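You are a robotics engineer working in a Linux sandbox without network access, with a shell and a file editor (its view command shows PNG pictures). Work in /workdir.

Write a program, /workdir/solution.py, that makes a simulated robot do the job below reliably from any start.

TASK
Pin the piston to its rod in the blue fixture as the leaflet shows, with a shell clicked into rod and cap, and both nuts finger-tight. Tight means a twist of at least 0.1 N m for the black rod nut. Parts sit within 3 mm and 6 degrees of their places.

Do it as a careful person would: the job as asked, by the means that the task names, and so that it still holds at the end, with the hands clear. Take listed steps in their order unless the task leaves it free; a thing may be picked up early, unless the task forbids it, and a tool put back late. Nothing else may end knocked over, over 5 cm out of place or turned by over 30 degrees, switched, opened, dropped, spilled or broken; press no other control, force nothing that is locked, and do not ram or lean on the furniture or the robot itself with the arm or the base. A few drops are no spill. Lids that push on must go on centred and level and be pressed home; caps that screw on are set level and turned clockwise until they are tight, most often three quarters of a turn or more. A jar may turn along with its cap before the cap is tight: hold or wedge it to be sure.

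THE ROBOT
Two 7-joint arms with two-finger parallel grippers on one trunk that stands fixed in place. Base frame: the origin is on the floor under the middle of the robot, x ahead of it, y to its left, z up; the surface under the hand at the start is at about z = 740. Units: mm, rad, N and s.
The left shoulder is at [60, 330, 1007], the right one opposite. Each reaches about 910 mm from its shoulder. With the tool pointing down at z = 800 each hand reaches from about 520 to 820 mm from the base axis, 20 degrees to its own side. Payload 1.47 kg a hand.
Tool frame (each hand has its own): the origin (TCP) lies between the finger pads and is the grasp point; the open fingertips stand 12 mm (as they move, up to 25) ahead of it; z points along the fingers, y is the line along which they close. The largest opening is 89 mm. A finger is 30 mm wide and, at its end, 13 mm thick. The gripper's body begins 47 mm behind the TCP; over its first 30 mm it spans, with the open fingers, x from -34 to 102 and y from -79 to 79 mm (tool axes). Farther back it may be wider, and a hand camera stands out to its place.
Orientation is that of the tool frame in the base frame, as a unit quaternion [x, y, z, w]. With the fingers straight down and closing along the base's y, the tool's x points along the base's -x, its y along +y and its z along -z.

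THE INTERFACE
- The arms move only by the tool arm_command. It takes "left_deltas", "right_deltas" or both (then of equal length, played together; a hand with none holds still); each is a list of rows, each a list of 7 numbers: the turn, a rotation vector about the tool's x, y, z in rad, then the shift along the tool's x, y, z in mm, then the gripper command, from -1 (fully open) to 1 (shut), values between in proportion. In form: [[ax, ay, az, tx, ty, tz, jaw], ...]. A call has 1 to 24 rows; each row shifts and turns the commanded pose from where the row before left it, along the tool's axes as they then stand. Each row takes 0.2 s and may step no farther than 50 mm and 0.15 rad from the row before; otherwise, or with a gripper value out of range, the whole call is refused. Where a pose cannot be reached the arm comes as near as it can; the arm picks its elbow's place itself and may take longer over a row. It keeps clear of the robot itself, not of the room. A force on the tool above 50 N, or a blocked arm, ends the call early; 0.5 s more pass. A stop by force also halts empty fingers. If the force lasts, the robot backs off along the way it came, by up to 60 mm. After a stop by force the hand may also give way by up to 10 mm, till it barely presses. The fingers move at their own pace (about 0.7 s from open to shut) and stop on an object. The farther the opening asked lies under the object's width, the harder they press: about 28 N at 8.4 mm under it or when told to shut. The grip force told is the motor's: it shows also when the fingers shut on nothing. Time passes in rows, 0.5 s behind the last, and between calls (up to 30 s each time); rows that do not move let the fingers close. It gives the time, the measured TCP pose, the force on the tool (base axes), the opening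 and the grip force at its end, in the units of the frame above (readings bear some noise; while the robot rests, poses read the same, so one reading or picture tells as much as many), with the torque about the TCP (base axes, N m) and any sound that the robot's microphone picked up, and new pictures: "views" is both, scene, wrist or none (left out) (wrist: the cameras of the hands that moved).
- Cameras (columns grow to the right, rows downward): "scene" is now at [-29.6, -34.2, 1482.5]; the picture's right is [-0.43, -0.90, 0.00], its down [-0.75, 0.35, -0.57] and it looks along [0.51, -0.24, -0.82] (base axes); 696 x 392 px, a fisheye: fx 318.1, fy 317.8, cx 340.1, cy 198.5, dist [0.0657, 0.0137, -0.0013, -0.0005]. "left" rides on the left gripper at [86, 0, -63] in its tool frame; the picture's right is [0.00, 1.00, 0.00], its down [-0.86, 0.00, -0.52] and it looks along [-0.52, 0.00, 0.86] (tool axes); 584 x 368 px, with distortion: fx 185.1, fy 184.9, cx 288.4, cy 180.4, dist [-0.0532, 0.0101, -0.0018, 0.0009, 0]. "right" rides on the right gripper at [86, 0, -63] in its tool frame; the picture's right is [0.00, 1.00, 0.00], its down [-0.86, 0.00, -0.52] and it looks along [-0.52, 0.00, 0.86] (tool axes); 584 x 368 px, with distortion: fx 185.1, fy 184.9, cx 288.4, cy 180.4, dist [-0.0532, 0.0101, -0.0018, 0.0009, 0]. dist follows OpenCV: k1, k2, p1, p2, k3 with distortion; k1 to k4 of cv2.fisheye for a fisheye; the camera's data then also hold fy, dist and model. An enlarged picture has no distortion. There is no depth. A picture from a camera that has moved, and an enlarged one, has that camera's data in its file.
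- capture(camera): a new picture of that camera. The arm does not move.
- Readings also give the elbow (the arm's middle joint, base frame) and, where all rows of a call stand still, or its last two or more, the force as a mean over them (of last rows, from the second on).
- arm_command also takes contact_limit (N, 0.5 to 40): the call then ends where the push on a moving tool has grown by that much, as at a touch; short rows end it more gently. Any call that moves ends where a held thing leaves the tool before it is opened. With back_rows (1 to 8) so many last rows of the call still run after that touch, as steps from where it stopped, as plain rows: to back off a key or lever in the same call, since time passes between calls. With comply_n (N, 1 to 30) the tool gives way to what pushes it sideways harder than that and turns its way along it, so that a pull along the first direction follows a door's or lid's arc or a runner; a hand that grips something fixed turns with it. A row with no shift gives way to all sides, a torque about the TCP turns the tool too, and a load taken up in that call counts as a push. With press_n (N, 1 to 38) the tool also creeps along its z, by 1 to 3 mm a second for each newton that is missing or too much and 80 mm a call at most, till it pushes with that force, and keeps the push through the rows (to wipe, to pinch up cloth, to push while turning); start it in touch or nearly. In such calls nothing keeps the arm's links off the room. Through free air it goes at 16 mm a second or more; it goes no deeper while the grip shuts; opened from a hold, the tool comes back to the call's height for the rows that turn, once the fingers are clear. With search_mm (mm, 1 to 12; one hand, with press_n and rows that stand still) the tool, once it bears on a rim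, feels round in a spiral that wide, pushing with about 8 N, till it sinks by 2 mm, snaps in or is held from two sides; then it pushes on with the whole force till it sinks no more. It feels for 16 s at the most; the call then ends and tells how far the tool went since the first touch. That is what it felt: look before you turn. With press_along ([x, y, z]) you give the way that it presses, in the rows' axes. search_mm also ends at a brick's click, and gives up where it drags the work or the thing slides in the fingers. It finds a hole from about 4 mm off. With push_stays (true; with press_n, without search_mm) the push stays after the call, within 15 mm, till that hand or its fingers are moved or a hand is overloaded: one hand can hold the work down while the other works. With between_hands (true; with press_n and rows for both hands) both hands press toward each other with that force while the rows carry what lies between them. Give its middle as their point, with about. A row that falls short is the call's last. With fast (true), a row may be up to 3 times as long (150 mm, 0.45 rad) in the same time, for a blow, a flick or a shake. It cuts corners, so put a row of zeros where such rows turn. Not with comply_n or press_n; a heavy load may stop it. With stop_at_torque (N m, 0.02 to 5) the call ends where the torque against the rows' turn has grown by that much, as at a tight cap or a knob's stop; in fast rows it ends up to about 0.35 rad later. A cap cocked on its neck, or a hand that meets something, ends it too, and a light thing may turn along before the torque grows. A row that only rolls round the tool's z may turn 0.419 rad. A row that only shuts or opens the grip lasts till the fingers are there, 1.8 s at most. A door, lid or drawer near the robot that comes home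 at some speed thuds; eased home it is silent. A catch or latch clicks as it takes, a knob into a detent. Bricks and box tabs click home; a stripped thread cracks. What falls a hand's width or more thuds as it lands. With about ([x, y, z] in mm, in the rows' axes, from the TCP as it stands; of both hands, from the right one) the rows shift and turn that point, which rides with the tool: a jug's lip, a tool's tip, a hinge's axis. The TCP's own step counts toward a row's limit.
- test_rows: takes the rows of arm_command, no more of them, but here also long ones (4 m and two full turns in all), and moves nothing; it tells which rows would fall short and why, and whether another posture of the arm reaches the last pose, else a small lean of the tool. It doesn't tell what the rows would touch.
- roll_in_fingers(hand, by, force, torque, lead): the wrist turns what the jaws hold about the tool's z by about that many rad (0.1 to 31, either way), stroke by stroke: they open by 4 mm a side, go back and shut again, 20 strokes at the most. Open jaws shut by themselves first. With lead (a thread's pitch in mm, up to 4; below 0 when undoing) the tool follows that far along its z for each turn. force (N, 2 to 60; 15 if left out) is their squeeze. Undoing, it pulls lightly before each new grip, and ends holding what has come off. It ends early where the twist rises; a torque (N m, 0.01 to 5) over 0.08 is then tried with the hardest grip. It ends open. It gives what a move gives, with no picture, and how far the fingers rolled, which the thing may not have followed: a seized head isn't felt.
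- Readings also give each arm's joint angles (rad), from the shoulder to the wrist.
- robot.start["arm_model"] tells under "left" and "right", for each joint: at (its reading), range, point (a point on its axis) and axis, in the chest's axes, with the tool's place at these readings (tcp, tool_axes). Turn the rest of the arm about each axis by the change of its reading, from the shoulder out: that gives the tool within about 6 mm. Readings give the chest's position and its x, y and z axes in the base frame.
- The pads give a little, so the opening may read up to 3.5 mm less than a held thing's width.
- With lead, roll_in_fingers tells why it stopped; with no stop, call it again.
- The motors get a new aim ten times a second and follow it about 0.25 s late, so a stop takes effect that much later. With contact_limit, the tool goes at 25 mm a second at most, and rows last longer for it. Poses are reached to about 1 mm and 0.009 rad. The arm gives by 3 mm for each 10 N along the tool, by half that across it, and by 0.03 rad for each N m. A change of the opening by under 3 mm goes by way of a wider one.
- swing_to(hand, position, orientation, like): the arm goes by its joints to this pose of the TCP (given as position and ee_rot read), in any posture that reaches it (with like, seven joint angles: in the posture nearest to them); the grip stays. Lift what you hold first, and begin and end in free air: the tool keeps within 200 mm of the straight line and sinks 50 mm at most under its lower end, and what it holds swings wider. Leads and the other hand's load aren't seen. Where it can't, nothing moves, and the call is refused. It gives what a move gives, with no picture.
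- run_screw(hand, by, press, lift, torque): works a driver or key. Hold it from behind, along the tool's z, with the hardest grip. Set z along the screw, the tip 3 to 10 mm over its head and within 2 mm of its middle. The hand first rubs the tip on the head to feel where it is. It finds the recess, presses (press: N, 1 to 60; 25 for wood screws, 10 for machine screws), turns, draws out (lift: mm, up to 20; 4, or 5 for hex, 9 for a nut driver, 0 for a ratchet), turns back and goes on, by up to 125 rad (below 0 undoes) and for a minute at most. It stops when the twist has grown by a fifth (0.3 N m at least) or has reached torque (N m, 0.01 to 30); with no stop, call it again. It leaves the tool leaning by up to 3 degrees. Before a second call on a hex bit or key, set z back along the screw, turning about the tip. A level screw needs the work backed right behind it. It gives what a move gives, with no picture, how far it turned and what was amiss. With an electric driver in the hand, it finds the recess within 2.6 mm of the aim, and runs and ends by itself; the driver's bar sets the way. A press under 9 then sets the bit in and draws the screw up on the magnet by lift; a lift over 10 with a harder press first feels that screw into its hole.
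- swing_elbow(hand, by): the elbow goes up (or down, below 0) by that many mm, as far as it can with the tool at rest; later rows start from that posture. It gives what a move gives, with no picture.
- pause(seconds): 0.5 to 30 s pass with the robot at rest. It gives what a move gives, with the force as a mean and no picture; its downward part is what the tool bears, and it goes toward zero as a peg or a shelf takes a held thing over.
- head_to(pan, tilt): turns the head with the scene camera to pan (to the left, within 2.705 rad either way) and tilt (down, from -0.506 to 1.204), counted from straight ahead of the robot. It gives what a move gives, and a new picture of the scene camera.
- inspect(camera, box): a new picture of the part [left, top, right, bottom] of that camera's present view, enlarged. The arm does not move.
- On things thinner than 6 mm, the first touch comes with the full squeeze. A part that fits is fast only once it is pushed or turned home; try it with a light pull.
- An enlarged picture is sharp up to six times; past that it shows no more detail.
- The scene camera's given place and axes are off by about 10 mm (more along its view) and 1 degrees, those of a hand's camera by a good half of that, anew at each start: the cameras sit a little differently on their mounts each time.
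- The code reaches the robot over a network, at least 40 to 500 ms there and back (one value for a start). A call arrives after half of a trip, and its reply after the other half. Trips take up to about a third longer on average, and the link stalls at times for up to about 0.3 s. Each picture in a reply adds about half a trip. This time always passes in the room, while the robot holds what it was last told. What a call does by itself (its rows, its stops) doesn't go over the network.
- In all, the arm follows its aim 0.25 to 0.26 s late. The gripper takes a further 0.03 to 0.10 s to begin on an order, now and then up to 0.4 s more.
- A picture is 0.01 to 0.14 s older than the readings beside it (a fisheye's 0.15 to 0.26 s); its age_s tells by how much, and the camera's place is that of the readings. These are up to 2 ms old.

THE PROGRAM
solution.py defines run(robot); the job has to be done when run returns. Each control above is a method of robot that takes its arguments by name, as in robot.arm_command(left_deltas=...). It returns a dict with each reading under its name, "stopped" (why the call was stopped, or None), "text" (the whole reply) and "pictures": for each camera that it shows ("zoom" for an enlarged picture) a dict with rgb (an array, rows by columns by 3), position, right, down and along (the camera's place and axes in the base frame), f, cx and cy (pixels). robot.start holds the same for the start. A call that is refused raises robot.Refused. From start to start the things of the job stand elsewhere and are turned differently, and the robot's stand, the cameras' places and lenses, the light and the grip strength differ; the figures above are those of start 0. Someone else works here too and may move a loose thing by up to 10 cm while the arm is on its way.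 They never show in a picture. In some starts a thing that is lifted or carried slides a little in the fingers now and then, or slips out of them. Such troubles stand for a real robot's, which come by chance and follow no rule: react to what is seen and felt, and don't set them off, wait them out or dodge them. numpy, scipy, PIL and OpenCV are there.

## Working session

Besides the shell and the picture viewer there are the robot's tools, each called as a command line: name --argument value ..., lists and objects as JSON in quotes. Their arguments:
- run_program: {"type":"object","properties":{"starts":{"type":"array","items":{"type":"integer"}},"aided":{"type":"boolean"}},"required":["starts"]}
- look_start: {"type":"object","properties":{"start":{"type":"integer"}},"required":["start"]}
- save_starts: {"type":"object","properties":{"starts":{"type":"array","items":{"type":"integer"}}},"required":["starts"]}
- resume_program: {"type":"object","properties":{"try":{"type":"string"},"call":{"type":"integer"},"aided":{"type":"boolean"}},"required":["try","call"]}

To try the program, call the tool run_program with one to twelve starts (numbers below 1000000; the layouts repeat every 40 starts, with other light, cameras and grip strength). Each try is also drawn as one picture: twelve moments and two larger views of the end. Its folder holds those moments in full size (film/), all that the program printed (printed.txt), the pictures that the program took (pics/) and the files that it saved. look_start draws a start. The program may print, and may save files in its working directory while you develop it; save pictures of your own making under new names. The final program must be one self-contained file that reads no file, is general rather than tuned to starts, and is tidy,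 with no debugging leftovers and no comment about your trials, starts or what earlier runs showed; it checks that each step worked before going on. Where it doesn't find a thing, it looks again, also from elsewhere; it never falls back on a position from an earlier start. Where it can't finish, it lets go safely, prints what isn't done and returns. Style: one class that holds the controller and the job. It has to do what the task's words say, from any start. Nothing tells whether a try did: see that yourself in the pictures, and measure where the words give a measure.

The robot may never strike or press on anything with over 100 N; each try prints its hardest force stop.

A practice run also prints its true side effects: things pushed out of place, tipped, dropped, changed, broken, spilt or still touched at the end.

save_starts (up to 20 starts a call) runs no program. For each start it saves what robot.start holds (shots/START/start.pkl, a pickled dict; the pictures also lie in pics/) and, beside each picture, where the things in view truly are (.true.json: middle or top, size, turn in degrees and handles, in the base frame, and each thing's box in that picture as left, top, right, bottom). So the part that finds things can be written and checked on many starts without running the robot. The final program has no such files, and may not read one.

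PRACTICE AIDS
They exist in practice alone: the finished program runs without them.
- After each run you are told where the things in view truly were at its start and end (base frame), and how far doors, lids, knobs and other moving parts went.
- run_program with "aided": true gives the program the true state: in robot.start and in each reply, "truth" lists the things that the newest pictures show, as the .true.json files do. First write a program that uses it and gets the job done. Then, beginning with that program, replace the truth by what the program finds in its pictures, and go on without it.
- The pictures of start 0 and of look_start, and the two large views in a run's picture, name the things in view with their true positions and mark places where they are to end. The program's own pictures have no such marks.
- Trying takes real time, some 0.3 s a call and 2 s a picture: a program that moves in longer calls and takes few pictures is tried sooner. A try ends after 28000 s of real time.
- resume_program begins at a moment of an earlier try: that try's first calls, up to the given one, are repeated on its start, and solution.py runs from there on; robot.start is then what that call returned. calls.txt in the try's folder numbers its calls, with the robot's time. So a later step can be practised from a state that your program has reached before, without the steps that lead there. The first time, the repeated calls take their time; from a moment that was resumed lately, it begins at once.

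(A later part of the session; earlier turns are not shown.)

```bash
cd /workdir && cat src/e_job.py
```

```text
# ---------------------------------------------------------------- the job

PARKED = shift(380, 380, 1100)
ROBOT_ITSELF = blocks([block(-90, 40, -50, 50, 700, 1600), block(-100, 500, 250, 480, 1050, 1450),
                       block(-50, 150, 240, 420, 700, 1300), block(-100, 160, -500, 500, 600, 740)])
EASY_POSTURE = np.array([0.3, -0.3, 0, 1.9, 0, 1.4, 0])
STANDOFF, LIFT = 65, 40


def lowering(poses):
    """Paths that lower a part to these poses."""
    return np.stack([shift(z=LIFT) @ poses, poses], 1)


class PistonJob:
    """Drives the right arm through the leaflet's steps. A step that goes wrong raises RuntimeError."""

    def __init__(self, robot):
        self.robot, self.reply = robot, robot.start
        self.arm = make_arm(robot.start)
        self.lens = robot.start['pictures']['right']
        self.correction = np.eye(4)     # from the camera's given pose to its true one
        self.bias = np.eye(4)           # from the tool's reading to its pose in the last picture
        self.bench = None               # pose of the fixture
        self.jaw = -1.0
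        self.held = self.grip = None
        kinds = dict(piston=piston_kind(), rod=rod_kind(), pin=pin_kind(), cap=cap_kind(), shell=shell_kind(),
                     nut=nut_kind())
        self.parts = [Record(name=name, kind=kinds[name], pose=None, in_hand=None, seated=False)
                      for name in ('piston', 'rod', 'cap', 'pin', 'shell', 'shell', 'nut', 'nut')]

    # ------------------------------------------------------------ controller

    def call(self, control, **arguments):
        try:
            reply = getattr(self.robot, control)(**arguments)
        except self.robot.Refused as refusal:
            raise RuntimeError(f'{control} was refused: {refusal}') from None
        self.reply = {**self.reply, **reply}
        return reply

    def reading(self, hand='right'):
        return frame(self.reply[f'{hand}_position'], Rotation.from_quat(self.reply[f'{hand}_ee_rot']).as_matrix())

    def tool(self):
        reading = self.reading()
        return frame(reading[:3, 3] + self.bias[:3, 3], self.bias[:3, :3] @ reading[:3, :3])

    def joints(self):
        return np.array(self.reply['right_joint angles'])

    def gap(self):
        return float(np.clip(self.reply['right_finger_gap'], 0, WIDEST))

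    @staticmethod
    def rows(corners, step, jaw):
        poses = densify(np.array([corners]), step, 0.13)[0]
        return [[*np.roll(untwist(inv(a) @ b), 3).tolist(), jaw] for a, b in zip(poses, poses[1:])]

    def send(self, rows, hand='right', **options):
        """Plays rows; tells why they were stopped, if they were."""
        for first in range(0, len(rows), 24):
            stopped = self.call('arm_command', **{f'{hand}_deltas': rows[first:first + 24]}, **options)['stopped']
            if stopped:
                return stopped
        return None

    def move(self, *corners, step=40, **options):
        """Goes straight from corner to corner and makes sure of arriving."""
        for attempt in range(2):
            stopped = self.send(self.rows([self.tool(), *corners], step, self.jaw), **options)
            distance, angle = offset(self.tool(), corners[-1])
            if stopped or distance > 25:
                raise RuntimeError(f'a move ended {distance:.0f} mm short: {stopped}')
            if distance < 5 and angle < 2:
                return
            corners = corners[-1:]
        raise RuntimeError('the arm does not reach its aim')

    def settle(self, target):
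        """Takes out what the arm lags behind a target in free air."""
        for _ in range(3):
            distance, angle = offset(self.tool(), target)
            if distance < 0.35 and angle < 0.2:
                break
            self.move(target, step=10)

    def set_gap(self, gap):
        self.jaw = float(np.clip(1 - 2 * gap / WIDEST, -1, 1))
        self.send([[0, 0, 0, 0, 0, 0, self.jaw]])

    def swing(self, target, joints):
        position, axes = target[:3, 3] - self.bias[:3, 3], self.bias[:3, :3].T @ target[:3, :3]
        stopped = self.call('swing_to', hand='right', position=position.tolist(), like=joints.tolist(),
                            orientation=Rotation.from_matrix(axes).as_quat().tolist())['stopped']
        if stopped:
            raise RuntimeError(f'a swing was stopped: {stopped}')

    # ------------------------------------------------------------ finding a way

    def obstacles(self, without=()):
        """All that the hand must keep clear of; while a part is missing, that is everything low on the table."""
        placed = [(SURROUNDINGS, self.bench), (FIXTURE.boxes, self.bench), (PIN_HOLDER.boxes, self.bench @ HOLDER),
                  (ROBOT_ITSELF, np.eye(4))]
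        for part in self.parts:
            if part is not self.held and not any(part is other for other in without):
                placed.append((blocks([block(-290, 125, -227, 320, 0, 55)]), self.bench) if part.pose is None
                              else (part.kind.boxes, part.pose))
        return gather(placed)

    def hand_and_load(self):
        load = [(self.held.kind.boxes, self.held.in_hand)] if self.held else []
        return gather([(hand_boxes(round(self.gap())), np.eye(4)), *load])

    def route(self, start, end):
        """A clear way between two (pose, joints) pairs: up, across by rows or by the joints, and down."""
        moving, fixed = self.hand_and_load(), self.obstacles()
        ends, joints = np.array([start[0], end[0]]), np.array([start[1], end[1]])
        least = np.minimum(clearance(ends, moving, fixed) - 1, 3)[:, None]
        lowest = ends[:, Z, 3].min()
        for level in [lowest, *(z for z in TABLE + np.array([110, 160, 210, 260, 320, 380]) if z > lowest)]:
            tops = ends.copy()
            tops[:, Z, 3] = np.maximum(ends[:, Z, 3], level)
            rises = densify(np.stack([ends, tops], 1), 12)
            track, kept = follow(self.arm, joints, rises)
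            margins = ease(self.arm, track, fixed)
            if (not kept.all() or (margins < np.minimum(margins[..., :1], 0) - 0.1).any()
                    or (clearance(rises, moving, fixed) < least).any()):
                continue
            across = densify(tops[None], 15, 0.06)
            if clearance(across, moving, fixed).min() > 12:
                straight, kept = follow(self.arm, track[:1, -1], across)
                if (kept[0] and np.isfinite(strain(self.arm, straight, fixed)).all()
                        and abs(straight[0, -1] - track[1, -1]).max() < 0.2):
                    return Record(tops=tops, swings=[])
            swung = np.linspace(track[0, -1], track[1, -1], 60)
            if (clearance(forward(self.arm, swung)[0], moving, fixed).min() > 15
                    and ease(self.arm, swung, fixed)[0].min() > min(margins[0].min(), 0) - 0.1):
                return Record(tops=tops, swings=swing_pieces(self.arm, swung[0], swung[-1]))
        return None

    def legs(self, target, joints):
        """The routes that lead to the target, directly or by way of a high posture."""
        here, there = (self.tool(), self.joints()), (target, joints)
        direct = self.route(here, there)
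        if direct:
            return [(direct, target)]
        wrist = (here[1] + joints) / 2 * (0, 0, 0, 0, 1, 0, 1)
        for between in (EASY_POSTURE, EASY_POSTURE + wrist, EASY_POSTURE * (1, 1, 1, 1, 1, 0, 1) + wrist):
            via = (forward(self.arm, between[None])[0][0], between)
            first = self.route(here, via)
            second = first and self.route(via, there)
            if second:
                return [(first, via[0]), (second, target)]
        return None

    def withdraw(self, distance=60):
        """Backs away from what is near, the way that gains most room."""
        here, fixed = self.tool(), self.obstacles()
        directions = [-here[:3, Z], (0, 0, 1), (0, 1, 0), (-1, 0, 0), (0, -1, 0), (-0.7, 0, 0.7), (0, 0.7, 0.7)]
        ways = densify(np.array([[here, frame(distance * np.array(d)) @ here] for d in directions]), 5)
        track, kept = follow(self.arm, np.tile(self.joints(), (len(ways), 1)), ways)
        room = clearance(ways, self.hand_and_load(), fixed)
        merit = room.mean(1) + 3 * room.min(1) + 10 * np.minimum(ease(self.arm, track, fixed).min(0), 0.5).mean(1)
        self.move(ways[np.argmax(merit - 1e3 * ~kept), -1], step=15)

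    def travel(self, target, joints):
        """Brings the hand through free air to the target, arriving in the given posture."""
        legs = self.legs(target, joints)
        if not legs:
            self.withdraw()
            legs = self.legs(target, joints)
        if not legs:
            raise RuntimeError('no clear way leads there')
        for leg, end in legs:
            if not len(leg.swings):
                self.move(*leg.tops, end)
                continue
            if offset(self.tool(), leg.tops[0])[0] > 4:
                self.move(leg.tops[0])
            for pose, like in zip([*forward(self.arm, leg.swings)[0][:-1], leg.tops[1]], leg.swings):
                self.swing(pose, like)
            if offset(self.tool(), end)[0] > 4:
                self.move(end)

    # ------------------------------------------------------------ looking

    def take(self, reply, camera):
        view = make_view(reply['pictures'][camera], self.correction, self.gap())
        reading = self.reading()
        self.bias = frame(view.tool[:3, 3] - reading[:3, 3], view.tool[:3, :3] @ reading[:3, :3].T)
        return view

    def look(self, points, margin=8):
        """An enlarged picture that holds the points, with so many mm around them."""
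        lens = self.lens
        wide = Record(camera=self.tool() @ CAMERA @ self.correction, f=lens['f'], centre=(lens['cx'], lens['cy']),
                      bend=lens['dist'])
        pixels, size = project(wide, points), np.array(lens['rgb'].shape[1::-1])
        half = np.maximum(np.ptp(pixels, axis=0) / 2 + margin * magnification(wide, np.mean(points, 0)), size / 14)
        half = np.minimum(half, size / 2 - 1)
        middle = np.clip((pixels.min(0) + pixels.max(0)) / 2, half, size - 1 - half)
        box = np.r_[middle - half, middle + half].round().astype(int).tolist()
        return self.take(self.call('inspect', camera='right', box=box), 'zoom')

    def face(self, point, stances):
        """Points the camera at a place from the first easy one of the (azimuth, tilt, distance) stances."""
        poses = np.array([frame(point, (hand_axes(azimuth, tilt) @ CAMERA)[:3, :3]) @ shift(z=-distance) @ inv(CAMERA)
                          for azimuth, tilt, distance in stances])
        fixed = self.obstacles()
        cost, joints = best_postures(self.arm, poses[:, None], fixed, self.joints())
        cost += 0.3 * np.arange(len(poses))
        cost[clearance(poses, self.hand_and_load(), fixed) < 19] = np.inf
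        if np.isfinite(cost.min()):
            self.travel(poses[cost.argmin()], joints[cost.argmin()])
        return np.isfinite(cost.min())

    def screens(self, view, without=()):
        """What may hide a part in this view."""
        things = [(finger_shapes(view.gap).whole, view.tool), (FIXTURE.shape, self.bench),
                  (PIN_HOLDER.shape, self.bench @ HOLDER)]
        for part in self.parts:
            pose = view.tool @ part.in_hand if part is self.held else part.pose
            if pose is not None and not any(part is other for other in without):
                things.append((part.kind.shape, pose))
        return things

    # ------------------------------------------------------------ getting ready

    def park_left_arm(self):
        start = self.reading('left')
        for _ in range(2):
            self.send(self.rows([self.reading('left'), frame(PARKED[:3, 3], start[:3, :3])], 45, -1.0), hand='left')
            if self.reading('left')[Y, 3] > PARKED[Y, 3] - 30:
                return
        raise RuntimeError('the left arm does not get out of the way')

    def find_bench(self):
        view = make_view(self.lens, self.correction, WIDEST)
        for x, y in ((0, 0), (60, 60), (-60, 60), (0, 60)):
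            if x or y:
                self.move(shift(x, y) @ self.tool())
                view = self.take(self.call('capture', camera='right'), 'right')
            self.bench = find_mat(view)
            if self.bench is not None:
                return
        raise RuntimeError('the mat with the fixture is not to be seen')

    def sight_fixture(self):
        """Fits the fixture, wherever the camera's error puts it in the picture."""
        view = self.look(apply(self.bench, FIXTURE.shape.points), margin=22)
        screens = [(finger_shapes(view.gap).whole, view.tool)]
        pose, _ = slide(view, FIXTURE.shape, self.bench, 35, screens)
        result = fit([view], FIXTURE.shape, pose, (15, 15, 15, 2, 2, 2), lambda _: screens, basis=pose,
                     reaches=(5, 3.5, 2.5, 1.6, 1, 0.7))
        return view, result

    def sight_fingers(self):
        shapes = finger_shapes(round(self.gap(), 1))
        view = self.look(apply(self.tool(), shapes.plates.points), margin=4)
        pose = view.camera @ inv(CAMERA @ self.correction)
        pose, _ = slide(view, shapes.plates, pose, 4, [(shapes.links, pose)])
        return view, fit([view], shapes.plates, pose, (3, 3, 3, 0.3, 0.3, 0.3), lambda _: [(shapes.links, pose)],
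                         basis=pose, reaches=(1.2, 0.8, 0.5, 0.4))

    def calibrate(self):
        """Finds the fixture and the camera's true place on the hand."""
        sightings, fingers, misfit = [], [], np.inf
        for azimuth, tilt in ((0, 45), (-60, 45), (-90, 15), (60, 15), (0, 5), (-30, 25), (30, 35), (-60, 0)):
            stances = [(azimuth * share, tilt + more, distance) for share in (1, 0.7) for more in (0, -10, 10)
                       for distance in (260, 310)]
            if not self.face(apply(self.bench, (0, 0, 70)), stances):
                continue
            view, result = self.sight_fixture()
            if result.share > 0.5:
                sightings.append((view, result))
                self.correction, self.bench, misfit = solve_camera(sightings, fingers, self.bench)
            if len(sightings) >= 5 and misfit < 2:
                break
        else:
            raise RuntimeError('the fixture cannot be measured')
        for y in (40, 110, -30):
            self.face(apply(self.bench, (-110, y, 0)), [(0, 25, 230), (0, 10, 230), (-40, 20, 230)])
            for gap in (WIDEST, 30):
                self.set_gap(gap)
                view, result = self.sight_fingers()
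                if result.share > 0.5:
                    fingers.append((view, result))
            self.set_gap(WIDEST)
            if fingers:
                break
        self.correction, self.bench, _ = solve_camera(sightings, fingers, self.bench)

    # ------------------------------------------------------------ finding the parts

    def find_parts(self, view, wanted):
        """Checks that the wanted parts lie where they were, and searches the view for those that do not."""
        maps, screens = colour_maps(view, self.bench), self.screens(view, without=wanted)
        holder = screens.pop(2)
        for shape, pose in screens:
            blank_out(maps, view, shape, pose)
        fixed = self.obstacles(without=self.parts)

        def accept(part, results):
            best = max(results, key=lambda result: result.merit, default=None)
            part.pose = best.pose if best and best.merit > 0.35 and best.share > 0.6 else None
            if part.pose is not None:
                screens.append((part.kind.shape, part.pose))
                blank_out(maps, view, *screens[-1])

        screens.append(holder)
        for part in wanted:
            last = self.bench @ HOLDER @ shift(z=27) if part.pose is None and part.name == 'pin' else part.pose
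            accept(part, [] if last is None else [judge(view, part.kind, last, maps, screens)])
        blank_out(maps, view, *holder)
        for part in wanted:
            if part.pose is None:
                results = []
                for pose, unusual in candidates(view, part.kind, maps, screens, self.bench[Z, 3]):
                    if clearance(shift(z=4) @ pose, part.kind.boxes, fixed) > -5:
                        results.append(judge(view, part.kind, pose, maps, screens))
                        results[-1].merit *= 0.75 if unusual else 1
                accept(part, results)

    def survey(self):
        """Brings the places of the loose parts up to date, looking from elsewhere while one is missing."""
        wanted = [part for part in self.parts if not part.seated]
        for x, y in ((-190, 30), (-150, -110), (-150, 150), (-250, 0)):
            stances = [(0, tilt, distance) for distance in (450, 410, 370) for tilt in (15, 5)]
            if self.face(apply(self.bench, (x, y, 0)), stances):
                views = [self.look(apply(self.bench, [(a, b, 0) for a in xs for b in ys]), margin=0)
                         for xs in ((-290, -60), (-110, 125)) for ys in ((-215, 80), (20, 320))]
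                self.find_parts(join_views(views), wanted)
                wanted = [part for part in wanted if part.pose is None]
                if not wanted:
                    return
        raise RuntimeError(f'the {wanted[0].name} is not to be seen')

    def measure(self, part, spread, basis=None):
        """Fits a part from close by; spread tells how far it may be from where it is thought to be."""
        pose = self.tool() @ part.in_hand if part is self.held else part.pose
        view = self.look(apply(pose, part.kind.shape.points))
        if part is self.held:
            pose, basis = view.tool @ part.in_hand, view.tool
        screens = self.screens(view, without=[part])
        starts = [pose, slide(view, part.kind.shape, pose, 6, screens, None if part is self.held else np.eye(3)[Z])[0]]
        return max((fit([view], part.kind.shape, start, spread, lambda _: screens, basis,
                        reaches=(2.5, 1.6, 1, 0.6, 0.4)) for start in starts), key=lambda result: result.share)
```

```bash
cd /workdir && cat src/f_handling.py src/g_steps.py; cat dev/harness.py dev/t_all.py dev/build.py dev/lib.py dev/fake.py dev/plib.py
```

```text
    # ------------------------------------------------------------ choosing grips

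    @staticmethod
    def cramp(ways, gaps, fixed, least):
        """The cost of the hand's nearness to things along each way, at its opening; infinite where it would touch."""
        cost = np.full(len(ways), np.inf)
        table, others = (Record(pose=fixed.pose[some], half=fixed.half[some]) for some in (np.s_[:1], np.s_[1:]))
        for gap in np.unique(gaps):
            hand, left = hand_boxes(gap), np.flatnonzero(gaps == gap)
            left = left[clearance(ways[left], hand, table, far=2).min(1) > least]
            left = left[clearance(ways[left, 0], hand, others, far=2) > least]
            if len(left):
                room = clearance(densify(ways[left], 14), hand, others, far=10).min(1)
                cost[left] = np.where(room > least, 3 * (1 - room / 10) ** 2, np.inf)
        return cost

    def options(self, part, paths, grips, picking=False, ignoring=(), least=1.0):
        """For each path and each grip, the cheapest way of the tool, with its cost and its first joint angles.

        A path leads the part from free air to where it rests; for picking it is run backward.
        """
        fixed = self.obstacles(without=[part, *ignoring])
        holds = part.kind.symmetry @ np.array([grip.pose for grip in grips])[:, None]
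        ways = paths[:, None, None, ::-1] @ holds[:, :, None]
        shape, ways = ways.shape[:3], ways.reshape(-1, *paths.shape[1:])
        ways = np.concatenate([ways[:, :1] @ shift(z=-STANDOFF), ways], 1)
        cost, widths, openings = (np.broadcast_to(column[:, None], shape).flatten() for column in
                                  np.array([(grip.cost, grip.width, grip.opening) for grip in grips]).T)
        cost += self.cramp(ways[:, 1::-1], openings, fixed, least)
        good = np.isfinite(cost)
        cost[good] += self.cramp(ways[good, 1:], widths[good], fixed, least)
        good, joints = np.isfinite(cost), np.zeros((len(ways), 7))
        ways = ways if picking else ways[:, ::-1]
        if good.any():
            effort, joints[good] = best_postures(self.arm, ways[good], fixed, self.joints())
            cost[good] += effort
        best = cost.reshape(shape).argmin(2) + np.arange(0, len(ways), shape[2]).reshape(shape[:2])
        return Record(cost=cost[best], ways=ways[best], joints=joints[best])

    def free_spots(self, part):
        """Places on the mat where the part can be laid down with room for the hand, the best first."""
        spots = apply(self.bench, [(x, y, 20) for x in range(-230, 41, 15) for y in range(-140, 181, 15)])
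        fixed = self.obstacles(without=[part])
        room = point_distance(spots, Record(pose=fixed.pose[1:], half=fixed.half[1:])).min(1)
        merit = np.minimum(room, part.kind.size / 2 + 45) - 0.08 * norm(spots - (480, -270, TABLE), axis=1)
        for _ in range(4):
            spot = spots[merit.argmax()]
            merit[norm(spots - spot, axis=1) < 60] = -np.inf
            yield frame((*spot[:2], self.bench[Z, 3]))

    def layings(self, part, spot, rests):
        """Paths that lay the part down at the spot, clear of other things."""
        kind = part.kind
        poses = np.array([spot @ turn(Z, yaw) @ shift(*-apply(rest, kind.middle)[:2]) @ rest
                          for rest in rests for yaw in headings(kind, rest, 30)])
        poses = poses[clearance(shift(z=12) @ poses, kind.boxes, self.obstacles(without=[part])) > 10]
        return lowering(poses)

    def plan(self, part, paths, grips, ignoring=()):
        """How to pick the part up, and where to lay it down first if that grip is not among those that serve a path."""
        every = part.kind.grips
        picks = self.options(part, lowering(part.pose[None]), every, True, ignoring)
        puts = self.options(part, paths, every, False, ignoring)
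        direct = np.where([grips in (None, grip.name) for grip in every], puts.cost.min(0), np.inf)
        if np.isinf(picks.cost).all() or np.isinf(direct).all():
            return None
        total, laying = picks.cost[0] + direct, None
        for spot in self.free_spots(part) if total.min() > 14 else ():
            layings = self.layings(part, spot, part.kind.rests)
            if not len(layings):
                continue
            there, ahead = self.options(part, layings, every).cost, direct
            for _ in range(2):
                onward = there + (there + ahead).min(1, keepdims=True) + 3
                ahead = np.minimum(direct, onward.min(0))
            totals = picks.cost + onward
            if totals.min() < total.min():
                total, laying = totals.min(0), layings[totals.min(1).argmin()]
            if total.min() < 22:
                break
        best = total.argmin()
        return Record(cost=total[best], grip=every[best], way=picks.ways[0, best], joints=picks.joints[0, best],
                      laying=laying, put=puts.ways[puts.cost[:, best].argmin(), best]) if np.isfinite(total[best]) else None

    def in_the_way(self, part, paths, grips):
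        """The loose part that most hinders bringing this one along a path."""
        loose = [other for other in self.parts if other is not part and not other.seated]
        plan = self.plan(part, paths, grips, loose)
        if not plan or not loose:
            raise RuntimeError(f'no grip was found for the {part.name}')
        poses = np.concatenate([densify(way[None], 15)[0] for way in (plan.way, plan.put)])
        hand = hand_boxes(plan.grip.opening)
        return min(loose, key=lambda other: clearance(poses, hand, gather([(other.kind.boxes, other.pose)])).min())

    # ------------------------------------------------------------ handling parts

    def feel(self, target, limit, step=1.5):
        """Goes gently toward the target; tells whether a touch ended the move."""
        return bool(self.send(self.rows([self.tool(), target], step, self.jaw), contact_limit=limit))

    def press(self, direction, force, seconds, **options):
        along = (np.array(direction, float) @ self.tool()[:3, :3]).tolist()
        self.send([[0, 0, 0, 0, 0, 0, self.jaw]] * round(5 * seconds), press_n=force, press_along=along, **options)

    def aim(self, pose):
        """Where the tool must be for the held part to have this pose."""
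        return pose @ inv(self.held.in_hand)

    def load(self):
        """Where the held part is."""
        return self.tool() @ self.held.in_hand

    def pick(self, part, plan):
        """Takes a close look at the part, grips it and lifts it."""
        grip = plan.grip
        part.pose = plan.way[1] @ inv(grip.pose)
        self.set_gap(grip.opening)
        self.travel(plan.way[0], plan.joints)
        seen = self.measure(part, (4, 4, 0.3, 0.2, 0.2, 5))
        if seen.share < 0.5 or offset(seen.pose, part.pose)[0] > 8:
            raise RuntimeError(f'the {part.name} is not where it was')
        part.pose = seen.pose
        aim = part.pose @ grip.pose
        self.settle(aim @ shift(z=-35))
        if not self.feel(aim, 5, step=5):
            self.settle(aim)
        elif offset(self.tool(), aim)[0] < 3:
            self.move(shift(z=0.7) @ self.tool())
        else:
            raise RuntimeError(f'the fingers met something on their way to the {part.name}')
        self.set_gap(0)
        if not -4.5 < self.gap() - grip.width < 3:
            raise RuntimeError(f'the fingers missed the {part.name}')
        error = untwist(inv(self.tool()) @ aim) * (1, 0, 1, 0, 1, 0)
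        self.held, self.grip, part.in_hand = part, grip, twist(error) @ inv(grip.pose)
        self.move(shift(z=LIFT) @ self.tool(), step=15)

    def check_load(self):
        """Measures how the part lies in the hand; gives how far (mm, degrees) that is from what was thought."""
        part = self.held
        seen = self.measure(part, (2, 0.3, 2, 0.4, 4, 0.4))
        if self.gap() < self.grip.width - 5 or seen.share < 0.4:
            raise RuntimeError(f'the {part.name} has slipped')
        before, part.in_hand = part.in_hand, inv(self.tool()) @ seen.pose
        return offset(before, part.in_hand)

    def carry(self, paths):
        """Carries the held part to the start of the easiest of the paths, and gives that path."""
        part = self.held
        for _ in range(3):
            grip = Record(**{**vars(self.grip), 'pose': inv(part.in_hand), 'cost': 0.0})
            puts = self.options(part, paths, [grip], least=-1)
            best = puts.cost.argmin()
            if np.isinf(puts.cost[best]):
                break
            part.in_hand = inv(puts.ways[best, 0, 0]) @ paths[best, 0]
            self.travel(puts.ways[best, 0, 0], puts.joints[best, 0])
            if max(self.check_load()) < 3:
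                return paths[best]
        raise RuntimeError(f'the {part.name} lies badly in the hand')

    def release(self):
        self.held.pose = self.load()
        self.set_gap(self.grip.opening)
        self.held = None

    def back_off(self):
        self.move(self.tool() @ shift(z=-STANDOFF), step=15)

    def set_down(self, paths):
        part, place = self.held, self.carry(paths)[-1]
        self.settle(self.aim(shift(z=5) @ place))
        self.feel(self.aim(shift(z=-4) @ place), 2, step=1)
        self.release()
        part.pose = place
        self.back_off()

    def bring(self, part, paths, grips=None, nested=False):
        """Gets the part into the hand with a grip that serves one of the paths, regripping on the table as needed."""
        for _ in range(6):
            plan = self.plan(part, paths, grips)
            if plan:
                self.pick(part, plan)
                if plan.laying is None:
                    return
                self.set_down(plan.laying[None])
            elif nested:
                break
            else:
                self.clear_away(self.in_the_way(part, paths, grips))
            self.survey()
        raise RuntimeError(f'the {part.name} cannot be gripped as it must be')

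    def clear_away(self, part):
        """Lays the part, right side up, where there is room."""
        paths = np.concatenate([self.layings(part, spot, part.kind.rests[:1]) for spot in self.free_spots(part)][:1])
        self.bring(part, paths, nested=True)
        self.set_down(paths)

    # ------------------------------------------------------------ the leaflet's steps

    def part(self, name, seated=False):
        return next(part for part in self.parts if part.name == name and part.seated == seated)

    def fetch(self, part, path, grips=None):
        """Brings a part to the start of its path."""
        paths = np.array([path])
        self.bring(part, paths, grips)
        self.carry(paths)

    def seat_piston(self):
        piston, seat = self.part('piston'), self.bench @ PISTON_SEAT
        self.fetch(piston, [seat @ shift(-75, 0, 42), seat @ shift(-62, 0, 2), seat @ shift(-1, 0, 1.5)])
        self.move(self.aim(seat @ shift(-62, 0, 2)), step=15)
        self.settle(self.aim(seat @ shift(-35, 0, 1.8)))
        self.feel(self.aim(seat @ shift(-5, 0, 1.8)), 12, step=4)
        self.feel(shift(z=-5) @ self.tool(), 3, step=1)
        self.feel(shift(x=12) @ self.tool(), 8, step=1)
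        self.note('piston at stop')
        self.release()
        self.back_off()
        piston.pose, piston.seated = self.measure(piston, (2, 2, 0.5, 0.3, 0.3, 3)).pose, True

    def seat_rod(self):
        rod, seat = self.part('rod'), self.bench @ ROD_SEAT
        self.fetch(rod, [seat @ shift(-50, 0, 52), seat @ shift(0, 0, 45), seat])
        self.move(self.aim(seat @ shift(0, 0, 45)), step=15)
        self.settle(self.aim(seat @ shift(z=32)))
        self.feel(self.aim(seat @ shift(z=-4)), 5)
        self.note('rod down')
        self.release()
        self.back_off()
        rod.pose, rod.seated = self.measure(rod, (1, 1.5, 1, 0.5, 0.5, 1)).pose, True

    def seat_pin(self):
        pin, seat = self.part('pin'), self.bench @ PIN_SEAT
        self.fetch(pin, [seat @ shift(-85, 0, 20), seat @ shift(-70), seat @ shift(-24)], 'end')
        self.settle(self.aim(seat @ shift(-63)))
        self.feel(self.aim(seat @ shift(-22)), 8)
        self.note('pin in')
        self.release()
        self.back_off()
        self.set_gap(0)
        pushes = self.options(pin, np.array([[pin.pose @ shift(-12), seat @ shift(-4)]]), pin_pushes())
        best = pushes.cost.argmin()
        way = pushes.ways[0, best]
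        self.travel(way[0], pushes.joints[0, best])
        self.settle(way[0])
        self.feel(shift(x=10) @ way[1], 15)
        self.note('pin pushed', self.tool() @ inv(pin_pushes()[best].pose))
        self.move(shift(x=-10) @ self.tool())
        self.back_off()
        pin.pose, pin.seated = seat, True

    def click_shell(self, saddle):
        shell = self.part('shell')
        self.fetch(shell, [saddle @ shift(z=70), saddle @ shift(z=6.5)], 'edges')
        self.settle(self.aim(saddle @ shift(z=12)))
        self.feel(self.aim(saddle), 3, step=1)
        self.note('shell down')
        self.release()
        self.move(self.tool() @ shift(z=-22))
        self.set_gap(0)
        self.feel(self.tool() @ shift(z=22), 4)
        self.note('shell touched', self.tool() @ shift(z=fingertip(0)))
        self.press((0, 0, -1), 25, 3)
        self.note('shell pressed', self.tool() @ shift(z=fingertip(0)))
        self.back_off()
        shell.pose, shell.seated = saddle, True
        self.measure(shell, (1, 1, 1, 5, 1, 1))
        return shell

    def line_rod(self):
        self.click_shell(self.part('rod', True).pose)

    def line_cap(self):
        cap = self.part('cap')
        shell = self.click_shell(cap.pose)
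        self.parts = [part for part in self.parts if part is not shell]
        cap.kind = cap_kind(lined=True)

    def seat_cap(self):
        cap, seat = self.part('cap'), self.part('rod', True).pose @ OVERTURNED
        self.fetch(cap, [shift(z=60) @ seat, seat])
        self.settle(self.aim(shift(z=STUD_LENGTH + 4) @ seat))
        self.feel(self.aim(shift(z=-4) @ seat), 6)
        self.note('cap down')
        self.release()
        self.back_off()
        cap.pose, cap.seated = self.measure(cap, (1, 1, 1, 1, 1, 1)).pose, True

    def screw_nut(self, side):
        nut, rod = self.part('nut'), self.part('rod', True)
        tip = rod.pose @ shift(0, side * STUD_SPREAD, STUD_LENGTH)
        self.fetch(nut, [tip @ shift(z=25), tip @ shift(z=CAP_HEIGHT - STUD_LENGTH)], 'flats')
        self.settle(self.aim(tip @ shift(z=3)))
        self.feel(self.aim(tip @ shift(z=-8)), 3, step=1)
        self.note('nut down')
        top = self.tool()
        for _ in range(5):
            reply = self.call('roll_in_fingers', hand='right', by=25, lead=1.25, torque=0.2)
            self.note('rolled', self.tool() @ nut.in_hand)
            if 'twist' in reply['text']:
                break
        self.jaw = 1 - 2 * self.gap() / WIDEST
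        self.release()
        self.back_off()
        nut.seated = True
        self.measure(nut, (1, 1, 3, 1, 1, 20))


# ================================================================ DEV HARNESS
import pickle, time, base64, zlib, traceback
np.set_printoptions(precision=2, suppress=True, linewidth=200)
import builtins
TRACE = open('trace.txt', 'w')
def print(*a, **k):
    builtins.print(*a, file=TRACE, flush=True)
def tell(*a):
    print(*a); builtins.print(*a)
def d6(T):
    w = untwist(T); return np.r_[w[:3], np.degrees(w[3:])]
TRUE_NAMES = {'piston':'piston','connecting rod':'rod','piston pin':'pin','rod cap':'cap','bearing shell':'shell','black rod nut':'nut'}
def desc(T):
    z=T[:3,2]; x=T[:3,0]; return f"t{np.degrees(np.arccos(np.clip(-z[2],-1,1))):.0f}a{np.degrees(np.arctan2(z[1],z[0])) if z[2]>-.999 else np.degrees(np.arctan2(x[1],x[0])):.0f}{'U' if x[2]>-.01 else 'D'}"
class Dev(PistonJob):
    ncall = 0
    log = []
    quiet = False
    def call(self, control, **a):
        t0 = time.process_time()
        try:
            r = super().call(control, **a)
        except RuntimeError as e:
            print('   REFUSED', control, e); raise
        self.ncall += 1
        if 'truth' in r: self.truth = r['truth']
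        if control in ('inspect', 'capture'):
            pic = r['pictures']['zoom' if control == 'inspect' else a['camera']]
            self.log.append(dict(n=self.ncall, pic={k: v for k, v in pic.items() if k != 'rgb'}, gap=self.gap(), tag=getattr(self, 'tag', ''), truth=r.get('truth'),
                                 correction=self.correction, bench=self.bench, reading=self.reading(), q=self.joints(),
                                 parts=[(p.name, p.pose, p.in_hand if p is self.held else None, p.seated) for p in self.parts]))
            print(f'  [{self.ncall}] {control} {getattr(self, "tag", "")}')
        else:
            rows = a.get('right_deltas') or a.get('left_deltas') or []
            o = {k: v for k, v in a.items() if 'deltas' not in k and k not in ('hand', 'position', 'orientation', 'like')}
            T = self.tool() if self.bench is None else inv(self.bench) @ self.tool()
            extra = ''
            if control == 'swing_to': extra = f"dq {abs(self.joints() - a['like']).max():.2f} q {self.joints()}"
            txt = r.get('text', '')
            notes = [l for l in txt.split('\n') if l and not l.startswith(('time', 'left_', 'right_', 'chest', 'head', 'right joints allow', 'left joints allow'))]
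            print(f"  [{self.ncall}] t{r['time']:.0f} {control[:5]} n{len(rows)} {o or ''} at {T[:3, 3]} F{np.array(r['right_force'])} M{np.array(r['right_torque'])} gap {r['right_finger_gap']} {extra} {' | '.join(notes)[:400]}")
        return r
    def note(self, what, pose=None):
        pose = self.load() if pose is None else pose
        print('>>', what, d6(inv(self.bench) @ pose))
    def measure(self, part, spread, basis=None):
        self.tag = ('hand ' if part is self.held else 'see ') + part.name
        pose = self.load() if part is self.held else part.pose
        r = super().measure(part, spread, basis)
        ref = self.tool() if part is self.held else frame(pose[:3, 3], self.bench[:3, :3])
        self.log[-1]['fit'] = r.pose; self.log[-1]['part'] = [i for i, p in enumerate(self.parts) if p is part][0]
        print(f'>> {self.tag} share {r.share:.2f} n{r.count} change', d6(inv(ref) @ r.pose @ inv(pose) @ ref), 'at', d6(inv(self.bench) @ r.pose), self.true(part.name))
        return r
    def true(self, name):
        return [(apply(inv(self.bench), t['centre']).round(1).tolist(), t['yaw'], t['tilt']) for t in getattr(self, 'truth', None) or [] if TRUE_NAMES.get(t['name']) == name]
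    def survey(self):
        self.tag = 'over'; super().survey()
        print('>> survey', ' '.join(f"{p.name}{apply(inv(self.bench) @ p.pose, p.kind.middle).round()}{'' if p.pose[2, 2] > .9 or p.name == 'rod' else '(TURNED)'}" for p in self.parts if not p.seated))
    def plan(self, part, *a, **k):
        t0 = time.process_time(); r = super().plan(part, *a, **k)
        print('>> plan', part.name, r and f"cost {r.cost:.1f} {r.grip.name} {desc(r.way[1])} -> {'LAY' + str(d6(inv(self.bench) @ r.laying[-1])) if r.laying is not None else desc(r.put[-2])}", f'{time.process_time() - t0:.1f}s')
        return r
    def sight_fixture(self):
        self.tag = 'fix'; return super().sight_fixture()
    def sight_fingers(self):
        self.tag = 'fingers'; v, r = super().sight_fingers(); print('share', r.share, r.count, d6(inv(v.tool) @ r.pose)); return v, r
    def snapshot(self, label):
        state = dict(correction=self.correction, bias=self.bias, bench=self.bench, jaw=self.jaw, ncall=self.ncall, arm=vars(self.arm),
                     lens={k: v for k, v in self.lens.items() if k != 'rgb'}, parts=[(p.name, p.pose, p.seated, p.kind.colour) for p in self.parts])
        pickle.dump(state, open(f'state_{label}.pkl', 'wb')); print('== snapshot', label, 'call', self.ncall)
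    def dump(self):
        pickle.dump(self.log, open('log.pkl', 'wb'))
def run(robot):
    j = Dev(robot); t0 = time.time(); label = 'start'
    try:
        j.find_bench(); j.park_left_arm(); j.calibrate(); print('correction', d6(j.correction), 'bench', d6(j.bench))
        for label, step in [('piston', j.seat_piston), ('rod', j.seat_rod), ('pin', j.seat_pin), ('shell1', j.line_rod), ('shell2', j.line_cap), ('cap', j.seat_cap),
                            ('nut1', lambda: j.screw_nut(1)), ('nut2', lambda: j.screw_nut(-1))][:STEPS]:
            j.snapshot(label); j.survey(); step()
        tell('done')
    except Exception as e:
        print(traceback.format_exc()); tell(label, repr(e))
    j.dump(); print('wall', time.time() - t0, 'cpu', time.process_time())
STEPS = 3
import sys,glob
src=''.join(open(f).read() for f in sorted(glob.glob('/workdir/src/[a-y]_*.py')))
if len(sys.argv)>1:
    src+=open('/workdir/dev/harness.py').read()+open(sys.argv[1]).read()
else:
    src+=open('/workdir/src/z_run.py').read()
open('/workdir/solution.py','w').write(src)
compile(src,'solution.py','exec'); print(src.count('\n'),'lines')
import sys,glob,pickle,json,time
open('/tmp/src_all.py','w').write(''.join(open(f).read() for f in sorted(glob.glob('/workdir/src/[a-z]_*.py')))); exec(compile(open('/tmp/src_all.py').read(),'/tmp/src_all.py','exec'))
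np.set_printoptions(precision=2,suppress=True,linewidth=190)
def truth0(s):
    T={}
    for c in ['left','right','scene']:
        for t in json.load(open(f'/workdir/shots/{s%40}/pics/000_{c}.true.json'))['things']: T[(t['name'],tuple(t['centre']))]=t
    return list(T.values())
def bench0(s):
    p=[t for t in truth0(s) if t['name']=='piston pin'][0]['centre']; return shift(p[0]+138.5,p[1]+100.5,740)
def start0(s): return pickle.load(open(f'/workdir/shots/{s}/start.pkl','rb'))
def draw(v,items,scale=1,step=1.0,gain=1,im=None,screens=()):
    if im is None: im=cv2.resize(np.clip(v.rgb*float(gain),0,255).astype(np.uint8),None,fx=scale,fy=scale,interpolation=cv2.INTER_CUBIC)
    for k,(sh,T) in enumerate(items):
        P,u,n=expected_edges(v,sh,T,step,list(screens)+[o for j,o in enumerate(items) if j!=k])
        for x in np.round((u+.5)*scale-.5).astype(int): im[x[1],x[0]]=(0,255,0)
    return im
def save(ims,out,cols,scale=1):
    h=max(m.shape[0] for m in ims);w=max(m.shape[1] for m in ims)
    W=np.zeros((h*((len(ims)+cols-1)//cols),w*cols,3),np.uint8)
    for i,m in enumerate(ims): W[i//cols*h:i//cols*h+m.shape[0],i%cols*w:i%cols*w+m.shape[1]]=m
    if scale!=1: W=cv2.resize(W,None,fx=scale,fy=scale,interpolation=cv2.INTER_AREA)
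    cv2.imwrite(out,W[...,::-1])
def deg6(T): w=untwist(T); return np.r_[w[:3],np.degrees(w[3:])]
def load_run(d):
    """views of a run, in order, with .log entry"""
    L=pickle.load(open(d+'/log.pkl','rb')); files=sorted(f for f in glob.glob(d+'/pics/*.png') if not f.split('/')[-1].startswith('000'))
    assert len(files)==len(L),(len(files),len(L))
    out=[]
    for f,l in zip(files,L):
        v=make_view(dict(l['pic'],rgb=cv2.imread(f)[...,::-1].copy()),l['correction'],l['gap']); v.log=l; v.tag=l['tag']; v.file=f; out.append(v)
    return out
KINDS=None
def kinds():
    global KINDS
    if KINDS is None: KINDS=dict(piston=piston_kind(), rod=rod_kind(), pin=pin_kind(), cap=cap_kind(), shell=shell_kind(), nut=nut_kind())
    return KINDS
NAMES={'piston':'piston','connecting rod':'rod','piston pin':'pin','rod cap':'cap','bearing shell':'shell','black rod nut':'nut'}
def true_parts(things):
    out=[]
    for t in things:
        if t['name'] not in NAMES: continue
        n=NAMES[t['name']]; k=kinds()[n]; c=np.array(t['centre'])
        if n=='pin': T=frame(c)
        elif n=='rod':
            T=turn(Z,t['yaw']+90)@k.rests[0]; T=shift(*(c-apply(T,k.middle))[:2],740)@T
        else: T=shift(c[0],c[1],740)@turn(Z,t['yaw']+90)@k.rests[0]
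        out.append((n,T))
    return out
exec(open('/workdir/dev/lib.py').read())
class Fake:
    class Refused(Exception): pass
    def __init__(s,n):
        s.start=start0(n); s.arm=make_arm(s.start); s.q=np.array(s.start['right_joint angles']); s.r=dict(s.start); s.t=0; s.gap=89.; s.width=None; s.n=0; s.trace=[]
    def rep(s,**k):
        T=forward(s.arm,s.q[None])[0][0]; s.n+=1; s.t+=.8
        s.r.update({'right_position':T[:3,3].tolist(),'right_ee_rot':Rotation.from_matrix(T[:3,:3]).as_quat().tolist(),'right_joint angles':s.q.tolist(),'right_finger_gap':s.gap,'time':s.t,'stopped':None,'text':''}); return dict(s.r,**k)
    def arm_command(s,right_deltas=None,left_deltas=None,**k):
        if left_deltas: s.r['left_position']=[380,380,1100]; return s.rep()
        T=forward(s.arm,s.q[None])[0][0]
        for r in right_deltas:
            assert norm(r[:3])<=.15 and norm(r[3:6])<=50
            T=T@twist(np.r_[r[3:6],r[:3]]); q,m=pursue(s.arm,s.q[None],T[None],4); s.q=np.clip(q[0],s.arm.limits[:,0],s.arm.limits[:,1]); s.t+=.2
            s.gap=max(44.5*(1-r[6]),s.width or 0); s.trace.append(s.q)
        return s.rep()
    def swing_to(s,hand,position,orientation,like):
        T=frame(position,Rotation.from_quat(orientation).as_matrix()); q,m=pursue(s.arm,np.array([like]),T[None],10); assert m[0]<1
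        s.t+=1+abs(q[0]-s.q).max(); s.trace+=list(np.linspace(s.q,q[0],10)); s.q=q[0]; return s.rep()
exec(open('/workdir/dev/fake.py').read())
def job(s):
    j=PistonJob(Fake(s)); j.bench=bench0(s); TP=true_parts(truth0(s))
    for p in list(j.parts):
        k=[i for i,(n,T) in enumerate(TP) if n==p.name]
        if k: p.pose=TP.pop(k[0])[1]
        else: j.parts=[q for q in j.parts if q is not p]
    j.face(apply(j.bench,(-190,30,0)),[(0,15,450),(0,15,410),(0,5,410)])
    return j
def desc(j,T):
    z=T[:3,2]; x=T[:3,0]; return f"t{np.degrees(np.arccos(np.clip(-z[2],-1,1))):.0f}a{np.degrees(np.arctan2(z[1],z[0])) if z[2]>-.999 else np.degrees(np.arctan2(x[1],x[0])):.0f}{'U' if x[2]>-.01 else 'D'}"
P=lambda *a: np.array(a)
```

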